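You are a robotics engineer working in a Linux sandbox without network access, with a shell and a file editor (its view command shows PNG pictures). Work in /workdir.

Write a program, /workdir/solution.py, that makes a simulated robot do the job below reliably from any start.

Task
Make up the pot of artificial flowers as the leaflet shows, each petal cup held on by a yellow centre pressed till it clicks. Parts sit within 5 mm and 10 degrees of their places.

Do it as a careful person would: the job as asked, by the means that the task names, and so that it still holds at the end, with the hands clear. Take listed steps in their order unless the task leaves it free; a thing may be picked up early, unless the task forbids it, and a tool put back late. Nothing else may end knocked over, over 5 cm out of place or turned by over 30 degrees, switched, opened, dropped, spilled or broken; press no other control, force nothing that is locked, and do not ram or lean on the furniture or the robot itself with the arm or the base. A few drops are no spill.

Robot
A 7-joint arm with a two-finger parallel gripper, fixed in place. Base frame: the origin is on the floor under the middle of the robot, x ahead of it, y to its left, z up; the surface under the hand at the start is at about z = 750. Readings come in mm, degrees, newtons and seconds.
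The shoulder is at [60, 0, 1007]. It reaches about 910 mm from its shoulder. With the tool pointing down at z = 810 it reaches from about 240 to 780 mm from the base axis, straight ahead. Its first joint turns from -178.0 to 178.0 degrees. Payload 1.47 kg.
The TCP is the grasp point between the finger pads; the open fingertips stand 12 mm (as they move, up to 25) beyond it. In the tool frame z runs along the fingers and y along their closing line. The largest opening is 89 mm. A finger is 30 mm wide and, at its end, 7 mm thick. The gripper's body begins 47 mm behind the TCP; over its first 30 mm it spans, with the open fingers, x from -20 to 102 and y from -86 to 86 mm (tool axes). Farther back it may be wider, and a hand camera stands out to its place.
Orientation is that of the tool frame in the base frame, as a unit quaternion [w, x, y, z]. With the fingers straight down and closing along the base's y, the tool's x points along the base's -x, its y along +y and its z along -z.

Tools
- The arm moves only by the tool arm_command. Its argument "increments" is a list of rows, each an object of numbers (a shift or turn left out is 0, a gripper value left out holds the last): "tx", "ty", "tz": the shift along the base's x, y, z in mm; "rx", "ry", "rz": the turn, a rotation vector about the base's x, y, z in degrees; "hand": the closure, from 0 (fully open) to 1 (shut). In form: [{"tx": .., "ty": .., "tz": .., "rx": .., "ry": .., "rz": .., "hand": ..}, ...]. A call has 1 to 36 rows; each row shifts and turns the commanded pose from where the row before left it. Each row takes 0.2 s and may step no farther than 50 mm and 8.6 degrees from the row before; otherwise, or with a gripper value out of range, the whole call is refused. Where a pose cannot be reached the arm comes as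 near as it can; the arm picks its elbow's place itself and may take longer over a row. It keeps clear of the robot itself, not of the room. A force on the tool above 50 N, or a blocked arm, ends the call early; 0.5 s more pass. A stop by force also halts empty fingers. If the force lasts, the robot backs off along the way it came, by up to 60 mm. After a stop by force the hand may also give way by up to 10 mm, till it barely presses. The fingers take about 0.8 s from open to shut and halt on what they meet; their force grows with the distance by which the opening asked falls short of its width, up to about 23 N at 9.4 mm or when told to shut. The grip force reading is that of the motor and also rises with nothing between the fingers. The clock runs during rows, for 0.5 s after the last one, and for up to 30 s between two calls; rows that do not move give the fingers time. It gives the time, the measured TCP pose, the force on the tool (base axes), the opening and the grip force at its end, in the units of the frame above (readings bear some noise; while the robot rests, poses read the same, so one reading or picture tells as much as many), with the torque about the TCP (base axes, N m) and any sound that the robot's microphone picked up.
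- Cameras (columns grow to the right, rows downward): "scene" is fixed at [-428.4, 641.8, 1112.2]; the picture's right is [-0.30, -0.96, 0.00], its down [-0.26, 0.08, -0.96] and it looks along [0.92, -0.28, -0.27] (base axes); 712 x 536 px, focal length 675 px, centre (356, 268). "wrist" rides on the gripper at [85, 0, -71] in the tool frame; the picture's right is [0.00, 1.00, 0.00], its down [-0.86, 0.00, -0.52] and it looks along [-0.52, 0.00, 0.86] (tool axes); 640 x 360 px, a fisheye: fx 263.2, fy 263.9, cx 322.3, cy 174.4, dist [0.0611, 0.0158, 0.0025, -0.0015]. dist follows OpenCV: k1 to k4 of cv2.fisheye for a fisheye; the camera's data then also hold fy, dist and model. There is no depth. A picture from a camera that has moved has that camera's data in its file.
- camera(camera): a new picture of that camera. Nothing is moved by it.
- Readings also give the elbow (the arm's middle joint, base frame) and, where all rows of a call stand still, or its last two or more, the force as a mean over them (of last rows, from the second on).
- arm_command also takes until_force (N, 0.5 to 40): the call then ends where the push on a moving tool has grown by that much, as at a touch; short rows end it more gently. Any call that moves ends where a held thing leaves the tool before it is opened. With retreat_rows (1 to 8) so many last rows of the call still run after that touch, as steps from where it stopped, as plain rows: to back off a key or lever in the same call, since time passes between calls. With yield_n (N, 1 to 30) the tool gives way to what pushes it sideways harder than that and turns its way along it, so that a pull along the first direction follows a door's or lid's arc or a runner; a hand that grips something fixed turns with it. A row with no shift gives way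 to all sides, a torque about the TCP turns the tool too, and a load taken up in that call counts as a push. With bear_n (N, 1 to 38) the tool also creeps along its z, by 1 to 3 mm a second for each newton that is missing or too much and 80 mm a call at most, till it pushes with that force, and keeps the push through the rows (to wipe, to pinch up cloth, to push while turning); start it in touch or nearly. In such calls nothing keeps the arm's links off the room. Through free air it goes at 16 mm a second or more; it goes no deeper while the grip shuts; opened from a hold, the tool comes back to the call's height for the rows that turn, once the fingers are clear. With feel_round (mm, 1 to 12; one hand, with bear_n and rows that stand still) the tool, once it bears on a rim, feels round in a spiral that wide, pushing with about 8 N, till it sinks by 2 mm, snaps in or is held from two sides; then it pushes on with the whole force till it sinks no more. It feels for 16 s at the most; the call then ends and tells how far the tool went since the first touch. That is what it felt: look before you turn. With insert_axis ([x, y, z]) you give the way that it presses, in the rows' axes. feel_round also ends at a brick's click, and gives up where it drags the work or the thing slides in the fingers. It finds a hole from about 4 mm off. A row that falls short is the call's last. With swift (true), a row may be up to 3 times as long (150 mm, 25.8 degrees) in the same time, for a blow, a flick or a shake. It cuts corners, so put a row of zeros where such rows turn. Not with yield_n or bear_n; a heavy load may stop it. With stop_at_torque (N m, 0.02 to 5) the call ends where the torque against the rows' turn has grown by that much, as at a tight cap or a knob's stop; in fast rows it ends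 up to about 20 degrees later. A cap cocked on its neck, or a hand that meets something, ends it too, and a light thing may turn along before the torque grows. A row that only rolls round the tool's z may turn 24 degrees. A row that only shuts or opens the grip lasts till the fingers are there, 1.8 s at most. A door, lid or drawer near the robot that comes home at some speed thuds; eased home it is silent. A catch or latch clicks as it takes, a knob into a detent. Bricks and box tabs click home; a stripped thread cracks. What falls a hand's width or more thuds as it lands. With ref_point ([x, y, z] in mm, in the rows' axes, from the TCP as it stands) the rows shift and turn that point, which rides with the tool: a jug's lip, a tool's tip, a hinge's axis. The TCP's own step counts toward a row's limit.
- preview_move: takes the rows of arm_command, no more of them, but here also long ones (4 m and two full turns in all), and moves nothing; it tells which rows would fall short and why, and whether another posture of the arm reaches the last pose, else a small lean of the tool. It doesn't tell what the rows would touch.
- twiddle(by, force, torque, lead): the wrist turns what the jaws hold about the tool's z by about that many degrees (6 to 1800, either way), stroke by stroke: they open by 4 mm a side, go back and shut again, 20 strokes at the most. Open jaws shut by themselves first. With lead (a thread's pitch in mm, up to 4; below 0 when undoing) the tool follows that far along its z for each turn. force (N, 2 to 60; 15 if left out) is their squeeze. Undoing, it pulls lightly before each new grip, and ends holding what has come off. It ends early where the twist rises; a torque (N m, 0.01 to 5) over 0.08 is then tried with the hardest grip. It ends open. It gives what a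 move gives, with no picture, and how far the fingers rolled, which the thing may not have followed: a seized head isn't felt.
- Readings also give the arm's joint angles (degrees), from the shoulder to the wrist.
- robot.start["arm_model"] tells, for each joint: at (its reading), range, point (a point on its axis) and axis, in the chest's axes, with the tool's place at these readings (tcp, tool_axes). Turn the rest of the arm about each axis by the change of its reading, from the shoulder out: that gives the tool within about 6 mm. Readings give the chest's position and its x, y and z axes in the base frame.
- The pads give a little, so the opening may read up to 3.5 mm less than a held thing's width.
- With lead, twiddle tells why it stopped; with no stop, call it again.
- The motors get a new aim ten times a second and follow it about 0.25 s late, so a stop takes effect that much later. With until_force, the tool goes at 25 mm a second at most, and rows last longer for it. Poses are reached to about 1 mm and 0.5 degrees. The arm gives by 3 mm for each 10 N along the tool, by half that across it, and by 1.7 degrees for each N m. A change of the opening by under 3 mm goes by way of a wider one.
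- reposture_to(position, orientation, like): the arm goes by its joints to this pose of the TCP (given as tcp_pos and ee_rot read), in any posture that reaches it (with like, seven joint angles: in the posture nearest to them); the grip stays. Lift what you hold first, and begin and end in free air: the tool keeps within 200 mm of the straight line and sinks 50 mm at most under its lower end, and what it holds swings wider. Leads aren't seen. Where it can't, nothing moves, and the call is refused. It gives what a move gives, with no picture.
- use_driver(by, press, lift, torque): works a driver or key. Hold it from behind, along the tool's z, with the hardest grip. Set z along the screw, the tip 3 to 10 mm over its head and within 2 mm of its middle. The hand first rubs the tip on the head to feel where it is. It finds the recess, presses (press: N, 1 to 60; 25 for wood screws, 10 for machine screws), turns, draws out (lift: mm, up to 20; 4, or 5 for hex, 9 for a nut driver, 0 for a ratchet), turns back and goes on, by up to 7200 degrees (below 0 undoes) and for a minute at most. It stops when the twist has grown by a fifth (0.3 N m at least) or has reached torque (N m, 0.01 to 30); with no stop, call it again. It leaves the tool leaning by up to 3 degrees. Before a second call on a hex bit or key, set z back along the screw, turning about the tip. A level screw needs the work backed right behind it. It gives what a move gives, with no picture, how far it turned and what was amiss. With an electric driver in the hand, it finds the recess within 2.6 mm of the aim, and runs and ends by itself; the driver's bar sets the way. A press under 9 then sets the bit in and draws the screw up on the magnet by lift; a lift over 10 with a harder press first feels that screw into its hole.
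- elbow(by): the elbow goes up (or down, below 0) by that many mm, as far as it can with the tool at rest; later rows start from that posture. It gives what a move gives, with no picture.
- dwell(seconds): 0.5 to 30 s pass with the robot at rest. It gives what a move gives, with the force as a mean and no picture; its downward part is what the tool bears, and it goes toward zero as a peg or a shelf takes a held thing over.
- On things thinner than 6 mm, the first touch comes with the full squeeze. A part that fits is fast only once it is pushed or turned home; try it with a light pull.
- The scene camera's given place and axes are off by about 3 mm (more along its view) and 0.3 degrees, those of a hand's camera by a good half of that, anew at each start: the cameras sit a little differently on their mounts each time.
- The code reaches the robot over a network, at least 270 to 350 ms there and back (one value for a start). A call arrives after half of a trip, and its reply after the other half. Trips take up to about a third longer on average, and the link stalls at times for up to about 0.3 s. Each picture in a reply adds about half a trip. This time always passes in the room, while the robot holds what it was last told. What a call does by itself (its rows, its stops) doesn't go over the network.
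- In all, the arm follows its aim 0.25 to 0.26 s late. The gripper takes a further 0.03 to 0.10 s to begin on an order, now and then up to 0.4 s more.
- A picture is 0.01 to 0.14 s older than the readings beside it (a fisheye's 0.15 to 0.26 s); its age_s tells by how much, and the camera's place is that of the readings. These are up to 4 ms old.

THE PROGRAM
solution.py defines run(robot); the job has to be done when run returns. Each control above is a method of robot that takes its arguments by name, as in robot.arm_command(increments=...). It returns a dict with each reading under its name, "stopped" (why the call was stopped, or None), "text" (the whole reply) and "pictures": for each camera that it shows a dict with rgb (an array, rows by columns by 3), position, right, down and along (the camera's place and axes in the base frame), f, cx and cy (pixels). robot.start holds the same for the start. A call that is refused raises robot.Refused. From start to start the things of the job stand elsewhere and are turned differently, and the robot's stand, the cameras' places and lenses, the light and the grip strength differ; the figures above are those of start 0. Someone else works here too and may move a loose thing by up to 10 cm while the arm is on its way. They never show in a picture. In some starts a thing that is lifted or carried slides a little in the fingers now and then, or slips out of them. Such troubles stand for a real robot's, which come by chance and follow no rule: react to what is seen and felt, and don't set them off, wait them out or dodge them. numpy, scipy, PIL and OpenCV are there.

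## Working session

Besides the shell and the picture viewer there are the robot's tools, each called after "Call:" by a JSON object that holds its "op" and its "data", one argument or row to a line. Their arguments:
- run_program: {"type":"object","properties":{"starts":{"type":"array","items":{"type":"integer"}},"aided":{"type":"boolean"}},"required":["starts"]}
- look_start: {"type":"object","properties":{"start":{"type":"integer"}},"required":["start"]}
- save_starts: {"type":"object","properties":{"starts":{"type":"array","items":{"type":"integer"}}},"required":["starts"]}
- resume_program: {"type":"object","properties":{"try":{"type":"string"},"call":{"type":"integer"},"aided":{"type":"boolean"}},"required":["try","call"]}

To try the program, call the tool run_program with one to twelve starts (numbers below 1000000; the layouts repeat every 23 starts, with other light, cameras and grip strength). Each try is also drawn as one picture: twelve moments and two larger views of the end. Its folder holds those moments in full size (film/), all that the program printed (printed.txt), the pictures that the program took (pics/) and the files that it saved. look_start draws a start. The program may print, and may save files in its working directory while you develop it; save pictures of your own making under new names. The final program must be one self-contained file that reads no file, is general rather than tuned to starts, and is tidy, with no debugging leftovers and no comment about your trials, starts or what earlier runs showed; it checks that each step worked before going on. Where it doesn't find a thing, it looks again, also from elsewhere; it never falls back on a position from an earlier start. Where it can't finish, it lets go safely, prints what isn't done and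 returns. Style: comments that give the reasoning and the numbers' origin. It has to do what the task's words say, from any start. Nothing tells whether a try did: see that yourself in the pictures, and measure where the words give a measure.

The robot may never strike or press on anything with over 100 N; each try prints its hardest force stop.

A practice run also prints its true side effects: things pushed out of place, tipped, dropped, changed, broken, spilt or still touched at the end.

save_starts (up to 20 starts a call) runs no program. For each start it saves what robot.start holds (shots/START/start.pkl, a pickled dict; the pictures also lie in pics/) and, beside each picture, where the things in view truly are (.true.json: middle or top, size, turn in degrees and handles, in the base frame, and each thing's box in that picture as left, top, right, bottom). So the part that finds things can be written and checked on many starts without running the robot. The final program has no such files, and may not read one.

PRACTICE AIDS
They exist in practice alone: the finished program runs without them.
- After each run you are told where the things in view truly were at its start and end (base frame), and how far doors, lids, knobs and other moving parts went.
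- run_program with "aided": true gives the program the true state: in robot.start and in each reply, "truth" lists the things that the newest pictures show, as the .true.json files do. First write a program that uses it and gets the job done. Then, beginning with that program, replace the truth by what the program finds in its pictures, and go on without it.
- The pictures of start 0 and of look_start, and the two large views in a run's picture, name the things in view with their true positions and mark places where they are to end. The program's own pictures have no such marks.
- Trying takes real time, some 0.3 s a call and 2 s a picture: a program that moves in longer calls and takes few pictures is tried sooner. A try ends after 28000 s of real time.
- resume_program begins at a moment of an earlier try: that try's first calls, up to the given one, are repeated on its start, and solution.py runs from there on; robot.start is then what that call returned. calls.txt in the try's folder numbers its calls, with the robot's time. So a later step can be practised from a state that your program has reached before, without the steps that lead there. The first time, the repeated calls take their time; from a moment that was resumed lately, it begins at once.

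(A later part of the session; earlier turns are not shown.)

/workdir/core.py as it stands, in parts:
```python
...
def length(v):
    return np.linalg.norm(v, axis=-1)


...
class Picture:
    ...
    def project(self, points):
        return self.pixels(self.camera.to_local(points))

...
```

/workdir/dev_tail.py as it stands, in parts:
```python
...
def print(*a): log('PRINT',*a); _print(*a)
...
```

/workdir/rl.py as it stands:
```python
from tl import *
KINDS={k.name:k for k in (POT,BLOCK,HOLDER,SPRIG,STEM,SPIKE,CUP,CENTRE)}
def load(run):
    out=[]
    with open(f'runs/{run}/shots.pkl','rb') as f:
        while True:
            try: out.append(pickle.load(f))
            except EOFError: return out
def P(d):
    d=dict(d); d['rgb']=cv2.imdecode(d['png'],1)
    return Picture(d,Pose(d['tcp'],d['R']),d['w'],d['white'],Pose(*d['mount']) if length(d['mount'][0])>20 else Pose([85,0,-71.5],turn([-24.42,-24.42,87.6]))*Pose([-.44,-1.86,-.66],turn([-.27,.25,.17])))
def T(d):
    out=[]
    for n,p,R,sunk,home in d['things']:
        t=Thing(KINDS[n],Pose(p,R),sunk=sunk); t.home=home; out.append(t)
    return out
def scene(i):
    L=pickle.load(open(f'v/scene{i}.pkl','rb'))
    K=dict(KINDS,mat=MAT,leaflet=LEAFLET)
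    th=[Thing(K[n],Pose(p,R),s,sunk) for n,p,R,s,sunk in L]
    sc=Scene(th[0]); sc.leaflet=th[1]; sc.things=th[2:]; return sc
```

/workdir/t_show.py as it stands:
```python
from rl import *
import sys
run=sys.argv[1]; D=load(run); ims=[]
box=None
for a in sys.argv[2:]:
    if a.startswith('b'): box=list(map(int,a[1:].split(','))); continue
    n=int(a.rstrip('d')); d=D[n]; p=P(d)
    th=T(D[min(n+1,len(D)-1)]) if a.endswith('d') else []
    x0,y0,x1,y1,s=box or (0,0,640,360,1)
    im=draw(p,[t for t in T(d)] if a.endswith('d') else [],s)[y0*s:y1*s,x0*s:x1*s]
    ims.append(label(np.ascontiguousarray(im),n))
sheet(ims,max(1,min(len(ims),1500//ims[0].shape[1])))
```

View /workdir/runs/026_start19/film.png

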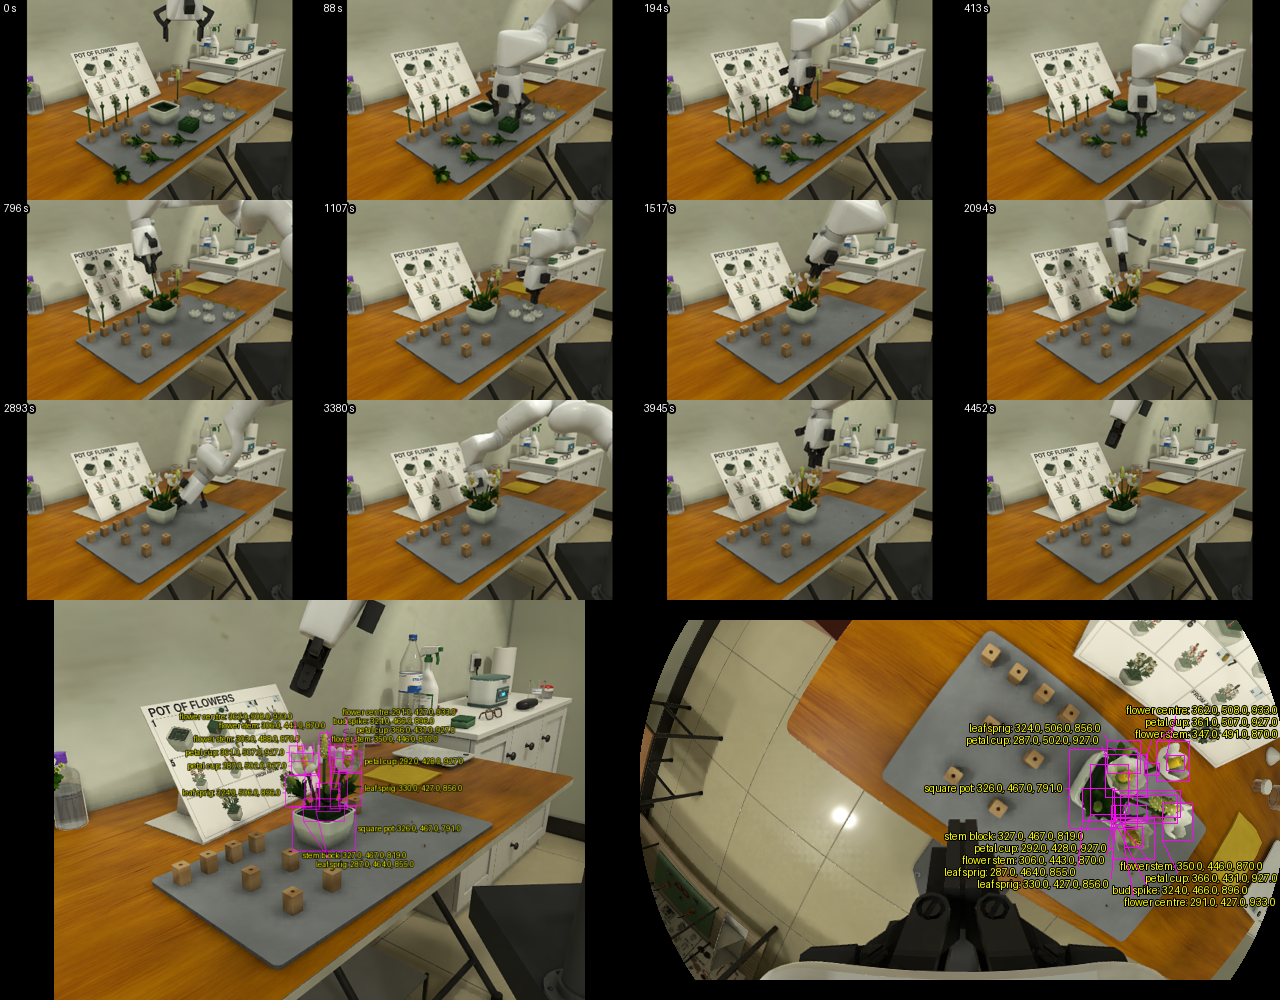

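```bash
cd /workdir && for d in runs/0[12]*; do case $d in runs/026*|runs/025*) continue;; esac; [ -f $d/log.txt ] && grep -q "slipped\|left the tool" $d/log.txt && { echo "== $d"; grep -A2 -B1 "slipped" $d/log.txt | grep -v stock | cut -c1-170 | head -8; }; done; ls runs | wc -l; cat src/c_parts.py
```

```text
== runs/022_start7
c496 p93    >> (heard: thud stopped in row 11: the held thing left the tool; the commanded pose is now the measured one)
c496 p93 PRINT flower centre: it slipped out of the fingers
c496 p93 == flower centre (1 0)
== runs/023_start3
c48 p16    >> (stopped in row 11: the held thing left the tool; the commanded pose is now the measured one)
c48 p16 PRINT stem block: it slipped out of the fingers
c48 p16 == stem block (0 0)
c55 p19 elbow [-113.3 -17.8 1245.2] (18.40 -41.70 47.70 143.50 10.90 55.00 55.60)
== runs/023_start6
c639 p190    >> (heard: thud stopped in row 16: the held thing left the tool; the commanded pose is now the measured one)
c639 p190 PRINT flower centre: it slipped out of the fingers
c639 p190 == flower centre (-1 0)
== runs/023_start9
c181 p50    >> (stopped in row 8: the held thing left the tool; the commanded pose is now the measured one)
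c181 p50 PRINT leaf sprig: it slipped out of the fingers
c181 p50 == leaf sprig (1 -1)
== runs/024_start13
c77 p25    >> (stopped in row 3: the held thing left the tool; the commanded pose is now the measured one)
c77 p25 PRINT Setback: it slipped out of the fingers.
c84 p28 search <sprig [220.7 485.8 791.4] t129.1 b-106 s0.84>
== runs/024_start18
c480 p136    >> (stopped in row 10: the held thing left the tool; the commanded pose is now the measured one)
c480 p136 PRINT Setback: it slipped out of the fingers.
c488 p139 search <centre [484.3 207.6 770.5] t0.0 b0 s0.94>
69


# ---------------------------------------------------------------------------------------------------------- the things

TABLE_Z = 750.0
MAT_Z = 758.0


class Edges:
    """An outline as pairs of points, one just inside and one just outside. A pair scores 1 where its colour is at the
    inner point alone; the logarithmic DARK map scores that for a step of about 1 to 2 in brightness."""

    def __init__(self, inner, outer, colour, weight):
        self.inner, self.outer = inner, outer
        self.colour = np.broadcast_to(colour, len(inner))
        self.weight = np.broadcast_to(weight, len(inner))

    @staticmethod
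    def across(points, normals, slack, colour, weight=1.0):
        return Edges(points - normals * slack, points + normals * slack, colour, weight)

    @staticmethod
    def joined(parts):
        return Edges(*(np.concatenate([getattr(part, name) for part in parts])
                       for name in ("inner", "outer", "colour", "weight")))

    def only(self, keep):
        return Edges(self.inner[keep], self.outer[keep], self.colour[keep], self.weight[keep])


def ring_edges(middle, radius, slack, colour, weight=1.0, count=12):
    out = heading(np.arange(count) * 360 / count)
    return Edges(middle + out * max(radius - slack, 0), middle + out * (radius + slack), colour, weight)


def square_sides(half, span, count):
    """Points along the four sides of a square, within `span` of each side's middle, and their outward normals."""
    out = np.repeat(heading([0, 90, 180, 270]), count, 0)
    along = np.tile(np.linspace(-span, span, count), 4)[:, None]
    return out * half + np.cross(UP, out) * along, out


def box_balls(half, height, step=6.0):
    """Small balls (x, y, z, radius) over the sides and top of a square box."""
    across = np.linspace(1 - half, half - 1, int(2 * half / step) + 2)
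    grid = np.stack(np.meshgrid(across, across, np.linspace(1, height - 1, int(height / step) + 2)), -1).reshape(-1, 3)
    skin = grid[(np.abs(grid[:, :2]).max(1) > half - 1.1) | (grid[:, 2] > height - 1.1)]
    return np.c_[skin, np.ones(len(skin))]


def shell_balls(profile, ball, step=5.0):
    """Balls of one size that line a solid of revolution, given as (height, radius) pairs."""
    heights, radii = np.array(profile, float).T
    balls = []
    for s in np.linspace(heights[0] + ball / 2, heights[-1] - ball / 2, int(np.ptp(heights) / step) + 2):
        radius = np.interp(s, heights, radii)
        count = int(2 * np.pi * (radius - ball) / step) + 1 if radius > ball else 1
        points = heading(np.arange(count) * 360 / count) * max(radius - ball, 0) + UP * s
        balls.append(np.c_[points, np.full(count, min(ball, radius))])
    return np.concatenate(balls)


class Kind:
    """What a kind of thing looks like (`edges`) and the room it takes (`balls`). All sizes were measured in close
    pictures of the hand's camera. `middle` is the height of the point that a fit turns it about."""
    round = False
    symmetry = 90.0

    def __init__(self, name, height, middle, balls):
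        self.name, self.height, self.middle, self.balls = name, height, middle, balls
        self.long = height > 100


class Rod(Kind):
    """A round part made of convex pieces: (colour, weight, profile as (height, radius) pairs)."""
    round = True

    def __init__(self, name, middle, pieces):
        self.pieces = [(colour, weight, np.array(profile, float)) for colour, weight, profile in pieces]
        balls = np.concatenate([shell_balls(profile, 3.0, 4.0) for _, _, profile in self.pieces])
        super().__init__(name, self.pieces[-1][2][-1, 0], middle, balls)

    def radius(self, heights):
        return np.max([np.interp(heights, *profile.T, left=0, right=0) for _, _, profile in self.pieces], 0)

    def edges(self, eye, slack):
        """The silhouette from `eye`, which lies in the part's x-z plane."""
        parts = []
        for colour, weight, profile in self.pieces:
            low, high = profile[0, 0], profile[-1, 0]
            heights = np.linspace(low + 2, high - 2, int((high - low) / 6) + 2)
            radii = np.interp(heights, *profile.T)[:, None]
            for side in heading([90, 270]):
                axis = heights[:, None] * UP
                parts.append(Edges(axis + side * np.maximum(radii - slack, 0), axis + side * (radii + slack),
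                                   colour, weight))
            # At the two ends, the outline is the piece's farthest point in each direction across the view.
            view = unit(UP * (low + high) / 2 - eye)
            around = np.array([-60, -30, 0, 30, 60, 120, 150, 180, 210, 240.0])[:, None]
            normals = cos(around) * np.cross(view, heading(90)) + sin(around) * heading(90)
            level = normals * [1, 1, 0]
            far = profile[np.argmax(normals[:, 2:] * profile[:, 0] + length(level)[:, None] * profile[:, 1], 1)]
            parts.append(Edges.across(far[:, :1] * UP + unit(level) * far[:, 1:], normals, slack, colour, weight))
        edges = Edges.joined(parts)
        return edges.only(~self.covers(edges.outer, eye))

    def covers(self, points, eye):
        """Whether the part itself lies on the line of sight to each point."""
        heights = np.arange(0, self.height + 0.1, 1.0)
        sight = (points - eye)[:, None]
        hits = eye + sight * ((heights - eye[2]) / (sight[..., 2] + 1e-6))[..., None]
        return (length(hits[..., :2]) < self.radius(heights)).any(1)


class Foot(Kind):
    """The end of a shaft, alone or with the rest of its outline. Pairs across the shaft count for it above the foot
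    and against it beyond, so that a fit cannot gain by leaving out a faint end."""
    round = True

    def __init__(self, rod, alone=False):
        super().__init__(rod.name, rod.height, rod.middle, rod.balls)
        self.rod, self.alone = rod, alone

    def edges(self, eye, slack):
        slant = max(angle(eye, UP), 12.0)
        end = min(height - radius / np.tan(np.radians(slant)) for height, radius in SHAFT)
        steps = np.tile(np.arange(-5.5, 6), 2)
        axis = UP * (end + steps[:, None] * slack / sin(slant))
        foot = Edges(axis, axis + np.repeat(heading([90, 270]), 12, 0) * (4 + slack), OLIVE, 2 * np.sign(steps))
        return foot if self.alone else Edges.joined([foot, self.rod.edges(eye, slack)])


class Sprig(Rod):
    LEAVES = np.array([[46, 4], [58, 11], [72, 20], [86, 25.0]])

    def __init__(self):
        super().__init__("leaf sprig", 66.0, [(OLIVE, 1.0, [(0, 1.3), (3, 2.9), (46, 2.9)]),
                                              (LIME, 1.0, [(84, 4.5), (89, 6), (98, 6), (105, 2.5)])])
        self.core = self.balls
        self.balls = np.concatenate([self.core, shell_balls(self.LEAVES, 4.0, 7.0)])

    def edges(self, eye, slack):
        """The leaves have no steady outline: they count as green near the axis and nothing green well beyond it."""
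        heights = np.tile(np.arange(54, 80, 6.0), 2)[:, None]
        sides = np.repeat(heading([90, 270]), len(heights) // 2, 0) * np.interp(heights, *self.LEAVES.T)
        leaves = Edges(heights * UP + 0.35 * sides, heights * UP + sides + unit(sides) * 9, GREEN, 0.7)
        solid = super().edges(eye, slack)
        return Edges.joined([solid.only(np.abs(solid.outer[:, 2] - 66) > 22), leaves])


class Centre(Rod):
    def __init__(self):
        super().__init__("flower centre", 12.0, [(YELLOW, 1.0, [(0, 4.3), (2.5, 6.1), (22, 6.1), (25, 4.5)])])

    def edges(self, eye, slack):
        """From below its socket shows too, which tells the foot from the head."""
        outline = super().edges(eye, slack)
        socket = ring_edges(0 * UP, 2.2, min(slack, 1.5), DARK)
        return Edges.joined([outline, socket]) if unit(eye)[2] < -0.5 else outline


class Cup(Kind):
    round = True
    FLOOR, DISC, HOLE = 6.8, 8.5, 2.25          # height of the green disc inside the cup, its radius, its hole's
    WALL = np.array([[0, 9], [4, 17], [10, 22], [18, 24.5], [24, 24.0]])

    def __init__(self):
        super().__init__("petal cup", 24.0, self.FLOOR, shell_balls(self.WALL, 2.5))

    def edges(self, eye, slack):
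        floor = Edges.joined([ring_edges(UP * self.FLOOR, self.DISC, slack, LIME, count=24),
                              ring_edges(UP * self.FLOOR, self.HOLE, min(slack, 2), DARK)])
        # The near petals hide what is seen through the wall below their notches, at a height of 17 mm.
        sight = unit(eye - floor.outer)
        crossing = floor.outer + sight * (17 - self.FLOOR) / np.maximum(sight[:, 2:], 0.05)
        return Edges.joined([floor.only(length(crossing[:, :2]) < 22), self.outside(eye, slack)])

    def outside(self, eye, slack):
        """The silhouette of the wall, which its six petals make wavy by about 2 mm."""
        view = unit(UP * 12 - eye)
        around = np.arange(0, 360, 15.0)[:, None]
        normals = cos(around) * np.cross(view, heading(90)) + sin(around) * heading(90)
        level = normals * [1, 1, 0]
        wall = np.minimum(self.WALL, [21, 23.5])
        far = wall[np.argmax(normals[:, 2:] * wall[:, 0] + length(level)[:, None] * wall[:, 1], 1)]
        return Edges.across(far[:, :1] * UP + unit(level) * far[:, 1:], normals, slack + 1.5, PALE, 0.7)


class Flower(Kind):
    """A stem with a cup on it: the cup's floor and wall, the pin above the floor, and the shaft well below."""
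    round = True

    def __init__(self):
        super().__init__("flower", STEM.height, CUP_SEAT + Cup.FLOOR, STEM.balls)

    def edges(self, eye, slack):
        cup, stem = CUP.edges(eye - UP * CUP_SEAT, slack), STEM.edges(eye, slack)
        cup = cup.only(cup.colour != DARK)
        pin = stem.only(stem.inner[:, 2] > self.middle + 1)
        sight = unit(eye - stem.inner)
        beside_cup = length((stem.inner + sight * (self.height - stem.inner[:, 2:]) / sight[:, 2:])[:, :2]) > 30
        return Edges.joined([Edges(cup.inner + UP * CUP_SEAT, cup.outer + UP * CUP_SEAT, cup.colour, cup.weight),
                             Edges(pin.inner, pin.outer, DARK, pin.weight), stem.only(beside_cup)])


class Box(Kind):
    def __init__(self, name, half, height, colour):
        super().__init__(name, height, height / 2, box_balls(half, height))
        self.half, self.colour = half, colour

    def edges(self, eye, slack):
        """The silhouette: the edges between a face that shows and one that does not."""
        size, faces = np.array([self.half, self.half, self.height / 2]), np.r_[np.eye(3), -np.eye(3)]
        shows, parts = faces @ (eye - UP * size) > np.abs(faces) @ size, []
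        for seen in faces[shows]:
            for hidden in faces[~shows & (faces @ seen == 0)]:
                along = np.cross(seen, hidden)
                points = (UP + seen + hidden + along * np.linspace(-0.75, 0.75, 6)[:, None]) * size
                out = unit(np.cross(along, points - eye))
                parts.append(Edges.across(points, out * np.sign(out @ (seen + hidden))[:, None], slack, self.colour))
        return Edges.joined(parts)


class Block(Box):
    PITCH, BORE = 20.0, 3.95
    CORNERS = [(1, 1), (-1, 1), (-1, -1), (1, -1)]
    SIDES = [(1, 0), (0, 1), (-1, 0), (0, -1)]
    MIDDLE = [(0, 0)]

    def __init__(self):
        super().__init__("stem block", 29.0, 34.0, GREEN)

    def hole(self, key):
        """A hole's mouth and axis in the block's frame. As in the leaflet, the corner holes lean outward by 30 degrees
        and the side holes by 15."""
        mouth = np.array([key[0] * self.PITCH, key[1] * self.PITCH, self.height])
        return Pose(mouth, frame(leaning(15.0 * (abs(key[0]) + abs(key[1])), bearing(mouth))))

    def edges(self, eye, slack):
        """Holes count for the top face and against the bottom one, where these show at 20 degrees or more."""
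        parts, holes = [super().edges(eye, slack)], Holes(self.CORNERS + self.SIDES + self.MIDDLE).edges(eye, slack)
        if unit(eye - UP * self.height)[2] > sin(20):
            parts.append(holes)
        elif unit(eye)[2] < -sin(20):
            parts.append(Edges(holes.inner * [1, 1, 0], holes.outer * [1, 1, 0], DARK, -0.3))
        return Edges.joined(parts)


class Holes(Kind):
    """Some of the block's holes, which are all that shows well of it once it is in the green insert of the pot."""

    def __init__(self, keys):
        super().__init__("holes", BLOCK.height, BLOCK.height, BLOCK.balls)
        self.keys = keys

    def edges(self, eye, slack):
        parts = []
        for hole in map(BLOCK.hole, self.keys):
            rim = hole.to_world(heading(np.arange(0, 360, 36.0)) * Block.BORE)
            rim -= hole.z * (rim[:, 2:] - self.height) / hole.z[2]
            parts.append(Edges.across(rim, unit(rim - hole.p), min(slack, 3.5), DARK))
        return Edges.joined(parts)


class Pot(Box):
    INSERT, INSERT_TOP, POCKET_FLOOR = 40.8, 61.5, 44.0

    def __init__(self):
        super().__init__("pot", 49.0, 66.0, PALE)
        self.middle = self.height
        rounded = length(np.maximum(np.abs(self.balls[:, :2]) - 33, 0)) < 18
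        self.balls = self.balls[rounded & (np.abs(self.balls[:, :2]).max(1) > 30)]

    def edges(self, eye, slack):
        """The green insert in its white rim. From a slant the near rim, 3 mm farther out, hides the insert's edge."""
        points, out = square_sides(self.INSERT, 28, 10)
        behind_rim = (out @ eye - self.INSERT > 0.5 * (eye[2] - self.INSERT_TOP))[:, None]
        points = points + UP * self.INSERT_TOP + (out * 3 + UP * (self.height - self.INSERT_TOP)) * behind_rim
        return Edges.across(points, out, slack, GREEN)


class Sheet(Kind):
    """A rectangle that stands out from the wooden table; its x runs away from the robot."""

    def __init__(self, name, corners, sides):
        super().__init__(name, 0.0, 0.0, np.zeros((0, 4)))
        self.corners, self.sides = np.array(corners, float), sides

    def edges(self, eye, slack):
        parts = []
        for side, count in self.sides:
            a, b = self.corners[side], self.corners[(side + 1) % 4]
            points = a + (b - a) * np.linspace(0.06, 0.94, count)[:, None]
            parts.append(Edges.across(points, unit((a + b) / 2 - self.corners.mean(0)), slack, BARE))
        return Edges.joined(parts)


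SHAFT = [(0, 1.3), (3, 2.85)]
STEM = Rod("flower stem", 110.0, [(OLIVE, 1.0, SHAFT + [(100, 2.85)]),
                                  (OLIVE, 1.5, [(100.5, 3.2), (109, 7), (113, 7)]),
                                  (OLIVE, 1.5, [(113, 2), (124.5, 2), (126, 1.1)])])
SPIKE = Rod("bud spike", 147.0, [(OLIVE, 1.0, SHAFT + [(121, 2.85)]),
                                 (LIME, 1.0, [(121, 3), (127, 8), (162, 8), (172, 2.5)])])
CUP_SEAT, CENTRE_SEAT = 111.5, 117.0            # heights of their undersides on a stem
SPRIG, CUP, CENTRE, FLOWER, BLOCK, POT = Sprig(), Cup(), Centre(), Flower(), Block(), Pot()
HOLDER = Box("holder", 12.0, 33.0, TAN)
HOLDER_FLOOR = 4.0                              # a stem's foot stands this high in its holder
MAT_HALF = np.array([166.0, 321.0])
MAT = Sheet("mat", np.c_[MAT_HALF * [[-1, -1], [1, -1], [1, 1], [-1, 1]], np.zeros(4)],
            [(0, 10), (1, 20), (2, 10), (3, 20)])
LEAFLET_HALF, LEAFLET_LEAN, LEAFLET_SLOPE = 212.0, 26.0, 300.0
LEAFLET = Sheet("leaflet", [[0, -LEAFLET_HALF, 0], leaning(LEAFLET_LEAN, 0) * 60 + [0, -LEAFLET_HALF, 0],
                            leaning(LEAFLET_LEAN, 0) * 60 + [0, LEAFLET_HALF, 0], [0, LEAFLET_HALF, 0]],
                [(0, 5), (2, 5), (3, 30)])


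class Thing:
    """One thing of the job. `sunk` is the length from its foot that a holder or a hole hides; `home` its place in the
    finished pot, once it is there; `views` the pictures that show it where it is now."""

    def __init__(self, kind, pose, score=1.0, sunk=0.0):
        self.kind, self.pose, self.score, self.sunk = kind, pose, score, sunk
        self.home, self.views = None, []

    @property
    def middle(self):
        return self.pose.along(self.kind.middle)

    @property
    def tilt(self):
        return angle(self.pose.z, UP)

    def edges(self, eye, slack):
        edges = self.kind.edges(eye, slack)
        return edges.only(edges.inner[:, 2] > self.sunk + 2) if self.sunk else edges

    def upended(self):
        """The same thing the other way round."""
        return Thing(self.kind, self.pose * Pose(UP * self.kind.height, turn(EAST * 180)))

    def balls(self):
        return np.c_[self.pose.to_world(self.kind.balls[:, :3]), self.kind.balls[:, 3]]
```

```bash
cd /workdir && for r in 022_start7:496 023_start6:639 023_start9:181 023_start3:48 024_start18:480 024_start13:77; do d=runs/${r%%:*}; echo "== $d"; grep -B6 "slipped" $d/log.txt | grep "held\|grasp " | tail -2| cut -c1-110;  grep -A12 "slipped" $d/log.txt | grep "search\|find\|stock <" | head -1 | cut -c1-120; grep -m1 -o "<pot [^>]*>" $d/log.txt; done; head -c 600 runs/024_start18/calls.txt; sed -n 1,200p src/d_fit.py; sed -n '/def hand_boxes/,/^def box_c/p' src/*.py
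```

```text
== runs/022_start7
c495 p93 held <centre [369.3 -235.8 788.4] t3.8 b26 s0.80> foot [-0.4 -0.2 0.8] turn 4.02 (0.80 0.78) shows 1.
c496 p93    >> (heard: thud stopped in row 11: the held thing left the tool; the commanded pose is now the mea
c503 p95 stock <centre [356.5 32.4 762.4] t90.0 b-100 s0.94>
<pot [509.0 108.1 792.1] t0.0 b90 s0.98>
== runs/023_start6
c638 p190 held <centre [485.1 121.3 796.2] t0.6 b12 s0.77> foot [0.3 -0.6 0.4] turn 0.73 (0.77 0.73) shows 0.7
c639 p190    >> (heard: thud stopped in row 16: the held thing left the tool; the commanded pose is now the me
c644 p192 stock <centre [456.1 184.9 770.5] t0.0 b0 s0.98>
<pot [403.3 387.9 791.0] t0.0 b45 s0.96>
== runs/023_start9
c180 p50 grasp (62 -77 13 5 14) width 5.90 force [-4.9 -3.8 0.5] err [-3.5 -0.9 -0.9]
c181 p50    >> (stopped in row 8: the held thing left the tool; the commanded pose is now the measured one)
c185 p52 stock <sprig [310.4 509.9 774.3] t73.2 b44 s0.76>
<pot [433.4 354.9 791.0] t0.0 b47 s0.97>
== runs/023_start3
c47 p16 held <block [334.7 -5.2 810.2] t0.3 b63 s0.76> foot [-0.1 0.1 -0.1] turn 0.08 (0.76 0.68) shows 0.76
c48 p16    >> (stopped in row 11: the held thing left the tool; the commanded pose is now the measured one)
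<pot [540.8 39.3 791.0] t0.0 b25 s0.99>
== runs/024_start18
c479 p136 held <centre [473.3 161.5 796.3] t0.4 b-2 s0.85> foot [-0.2 0.2 -0.2] turn 0.18 (0.85 0.83) shows 0.
c480 p136    >> (stopped in row 10: the held thing left the tool; the commanded pose is now the measured one)
c488 p139 search <centre [484.3 207.6 770.5] t0.0 b0 s0.94>
<pot [397.7 463.6 791.0] t0.0 b44 s0.99>
== runs/024_start13
c75 p25 grasp (96 55 9 6 8) width 11.60 force [-0.4 -1.0 1.5] err [0.1 -0.1 0.4]
c77 p25    >> (stopped in row 3: the held thing left the tool; the commanded pose is now the measured one)
c84 p28 search <sprig [220.7 485.8 791.4] t129.1 b-106 s0.84>
<pot [341.7 492.9 791.0] t0.0 b46 s0.96>
1 1.5 s arm_command
2 2.6 s arm_command
3 6.5 s reposture_to
4 6.9 s camera
5 10.1 s arm_command
6 10.4 s camera
7 13.3 s arm_command
8 13.7 s camera
9 16.6 s arm_command
10 16.9 s camera
11 19.8 s arm_command
12 20.2 s camera
13 22.9 s arm_command
14 23.2 s camera
15 26.1 s arm_command
16 26.5 s camera
17 29.4 s arm_command
18 29.7 s camera
19 32.6 s arm_command
20 33.0 s camera
21 46.9 s arm_command
22 47.2 s camera
23 49.7 s arm_command
24 50.1 s camera
25 55.0 s arm_command
26 55.3 s camera
27 57.2 s elbow
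28 61.9 s arm_command
29 62.2 s camera
30 67.3 s arm_command
31 67.7 s camera
32 71.

# ---------------------------------------------------------------------------------------------------------- fitting

RANDOM = np.random.default_rng(0)


def climb(score, start, spread, rounds, count):
    """Cross-entropy search: draw candidates, keep the best sixth, draw the next ones like those."""
    mean, cover = start, spread
    for _ in range(rounds):
        drawn = mean + RANDOM.standard_normal((count, len(mean))) @ np.linalg.cholesky(cover).T
        drawn[0] = mean
        best = drawn[np.argsort(-score(drawn))[:count // 6]]
        mean = best.mean(0)
        cover = 0.75 * np.atleast_2d(np.cov(best.T)) + 0.25 * cover + 1e-8 * np.eye(len(mean))
    return mean, cover


class Outline:
    """A thing's edges as some pictures should show them, ready to score many poses near the present one. `slack` is the
    half width of the edges in pixels. Colours fail in shadow and at a grazing view, so for a thing whose place is
    nearly known, any contrast may count too, by the share `contrast`."""

    def __init__(self, thing, pictures, slack, contrast=0.0):
        self.round, self.views, self.contrast = thing.kind.round, [], contrast
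        for picture in pictures:
            eye = picture.camera.p
            pose = Pose(thing.pose.p, frame(thing.pose.z, eye - thing.pose.p)) if self.round else thing.pose
            edges = thing.edges(pose.to_local(eye), slack * length(eye - thing.middle) / picture.focal[0])
            keep = picture.shows(pose.to_world(edges.inner)) & picture.shows(pose.to_world(edges.outer))
            if keep.sum() > 0.25 * len(keep):
                self.views.append((picture, edges.only(keep)))
        self.weight = sum(edges.weight.clip(0).sum() for _, edges in self.views)

    def score(self, places, axes):
        """The share (up to 1) of the outline that the pictures bear out, for each pose."""
        total = np.zeros(len(places))
        for picture, edges in self.views:
            at, look = picture.camera.p, picture.camera.R
            turned = frame(axes[..., 2], at - places) if self.round else axes
            seen, origin = np.swapaxes(turned, -1, -2) @ look, (places - at)[:, None] @ look
            inner, outer = (picture.pixels(points @ seen + origin) for points in (edges.inner, edges.outer))
            step = picture.read(edges.colour, inner) - picture.read(edges.colour, outer)
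            step = np.where(edges.colour == DARK, np.tanh(step * 10), step)
            if self.contrast:
                step += self.contrast * (picture.contrast(inner, outer) - step)
            total += np.where(edges.weight < 0, step.clip(0), step) @ edges.weight
        return total / max(self.weight, 1.0)


def shifts(size, axes=np.eye(3)):
    return np.c_[np.atleast_2d(axes) * size, 0 * np.atleast_2d(axes)]


def turns(size, axes=np.eye(3)):
    return np.c_[0 * np.atleast_2d(axes), np.atleast_2d(axes) * size]


def level_moves(shift, yaw):
    return np.r_[shifts(shift, np.eye(3)[:2]), turns(yaw, UP)]


def free_moves(thing, shift, tilt):
    return np.r_[shifts(shift), turns(tilt, thing.pose.R.T[:2])]


def fit(thing, pictures, moves, pivot=None, slacks=(4.0, 2.0, 1.0), pull=0.003, contrast=0.0):
    """Moves the thing to where its outline suits the pictures best, and returns that score. Each row of `moves` is one
    way that it may be off (a shift and a turn about `pivot`), of about the size expected. A slight `pull` toward the
    present pose settles what the pictures leave open."""
    start = thing.pose
    pivot = thing.middle if pivot is None else pivot

    def poses(amounts):
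        steps = amounts @ moves
        turned = turn(steps[:, 3:])
        return pivot + steps[:, :3] + turned @ (start.p - pivot), turned @ start.R

    mean, cover = np.zeros(len(moves)), np.eye(len(moves))
    for slack in slacks:
        outline = Outline(thing, pictures, slack, contrast)
        if not outline.views:
            break
        mean, cover = climb(lambda amounts: outline.score(*poses(amounts)) - pull * (amounts ** 2).sum(1),
                            mean, cover, 5, 40 + 16 * len(moves))
        cover = cover * 2
        thing.pose = Pose(*(each[0] for each in poses(mean[None])))
    thing.score = match(thing, pictures, contrast)
    return thing.score


def match(thing, pictures, contrast=0.0):
    return Outline(thing, pictures, 2.0, contrast).score(thing.pose.p[None], thing.pose.R[None])[0]
def hand_boxes(opening):
    """The half of the hand at y >= 0, as boxes [low corner, high corner] in the tool frame. Pad, finger, knuckle and
    links are as the hand's camera shows them; body, camera and wrist as the scene camera does."""
    y, z = opening / 2, tip_reach(opening)
    return np.array([
        [[-16, y, z - 48], [16, y + 7, z]],
        [[-9, y + 7, z - 48], [9, y + 14, z - 11]],
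        [[-13, y + 5, z - 55], [13, y + 20, z - 41]],
        [[-10, y, z - 70], [10, y + 34, z - 52]],
        [[-10, 0, z - 90], [10, y + 48, z - 63]],
        [[-27, 0, -77], [27, 53, -47]],
        [[-38, 0, -150], [38, 53, -70]],
        [[-58, 0, -125], [-33, 30, -84]],
        [[72, 0, -108], [114, 18, -62]],
        [[36, 0, -138], [100, 12, -95]],
        [[-50, 0, -330], [50, 50, -150]]], float)


def box_corners(boxes):
```

```bash
cd /workdir && python - <<'E'
from rl import *
D=load('026_start16')
for n in range(140,178):
    d=D[n]; p=P(d); q=np.array([559,423,775.]); print(n,np.round(length(p.camera.p-q)),np.round(p.project(q)),end=' | ')
E
grep -n "inspect <cup" runs/026_start16/log.txt | sed -n 5,8p | cut -c1-150
```

```text
140 352.0 [284. -78.] | 141 355.0 [452.  74.] | 142 354.0 [452.  75.] | 143 197.0 [321. 130.] | 144 195.0 [321. 128.] | 145 167.0 [319. 174.] | 146 198.0 [324. 131.] | 147 199.0 [322. 129.] | 148 198.0 [327. 129.] | 149 196.0 [320. 127.] | 150 167.0 [314. 168.] | 151 198.0 [317. 128.] | 152 210.0 [322. 132.] | 153 161.0 [332. 163.] | 154 209.0 [331. 124.] | 155 196.0 [308. 124.] | 156 168.0 [348. 183.] | 157 209.0 [342. 135.] | 158 193.0 [320. 111.] | 159 170.0 [356. 182.] | 160 147.0 [363. 136.] | 161 191.0 [311. 106.] | 162 162.0 [276. 177.] | 163 147.0 [366. 109.] | 164 135.0 [357.  94.] | 165 162.0 [381. 165.] | 166 195.0 [372. 142.] | 167 134.0 [371.  79.] | 168 162.0 [388. 172.] | 169 193.0 [380. 144.] | 170 131.0 [380.  77.] | 171 172.0 [251. 205.] | 172 191.0 [386. 149.] | 173 130.0 [389.  71.] | 174 287.0 [-1. -3.] | 175 231.0 [ 270. -349.] | 176 177.0 [ 243. -405.] | 177 183.0 [ 243. -447.] | 197:c543 p144 inspect <cup [558.6 422.8 785.9] t30.6 b162 s0.53> moved [-0.8 0.1 1.5] scores (0.54 0.53)
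202:c552 p147 inspect <cup [559.1 422.8 785.9] t27.0 b161 s0.55> moved [0.2 0.1 -0.1] scores (0.56 0.54)
206:c562 p149 inspect <cup [560.8 422.4 786.7] t22.4 b167 s0.55> moved [1.4 -0.1 0.6] scores (0.57 0.53)
212:c574 p152 inspect <cup [568.3 425.5 786.4] t25.5 b151 s0.50> moved [7.5 2.3 -0.2] scores (0.51 0.49)
```

```bash
cd /workdir && python t_show.py 026_start16 b260,70,400,220,3 143 144 145 146 150 153
```

```text
(no output)
```

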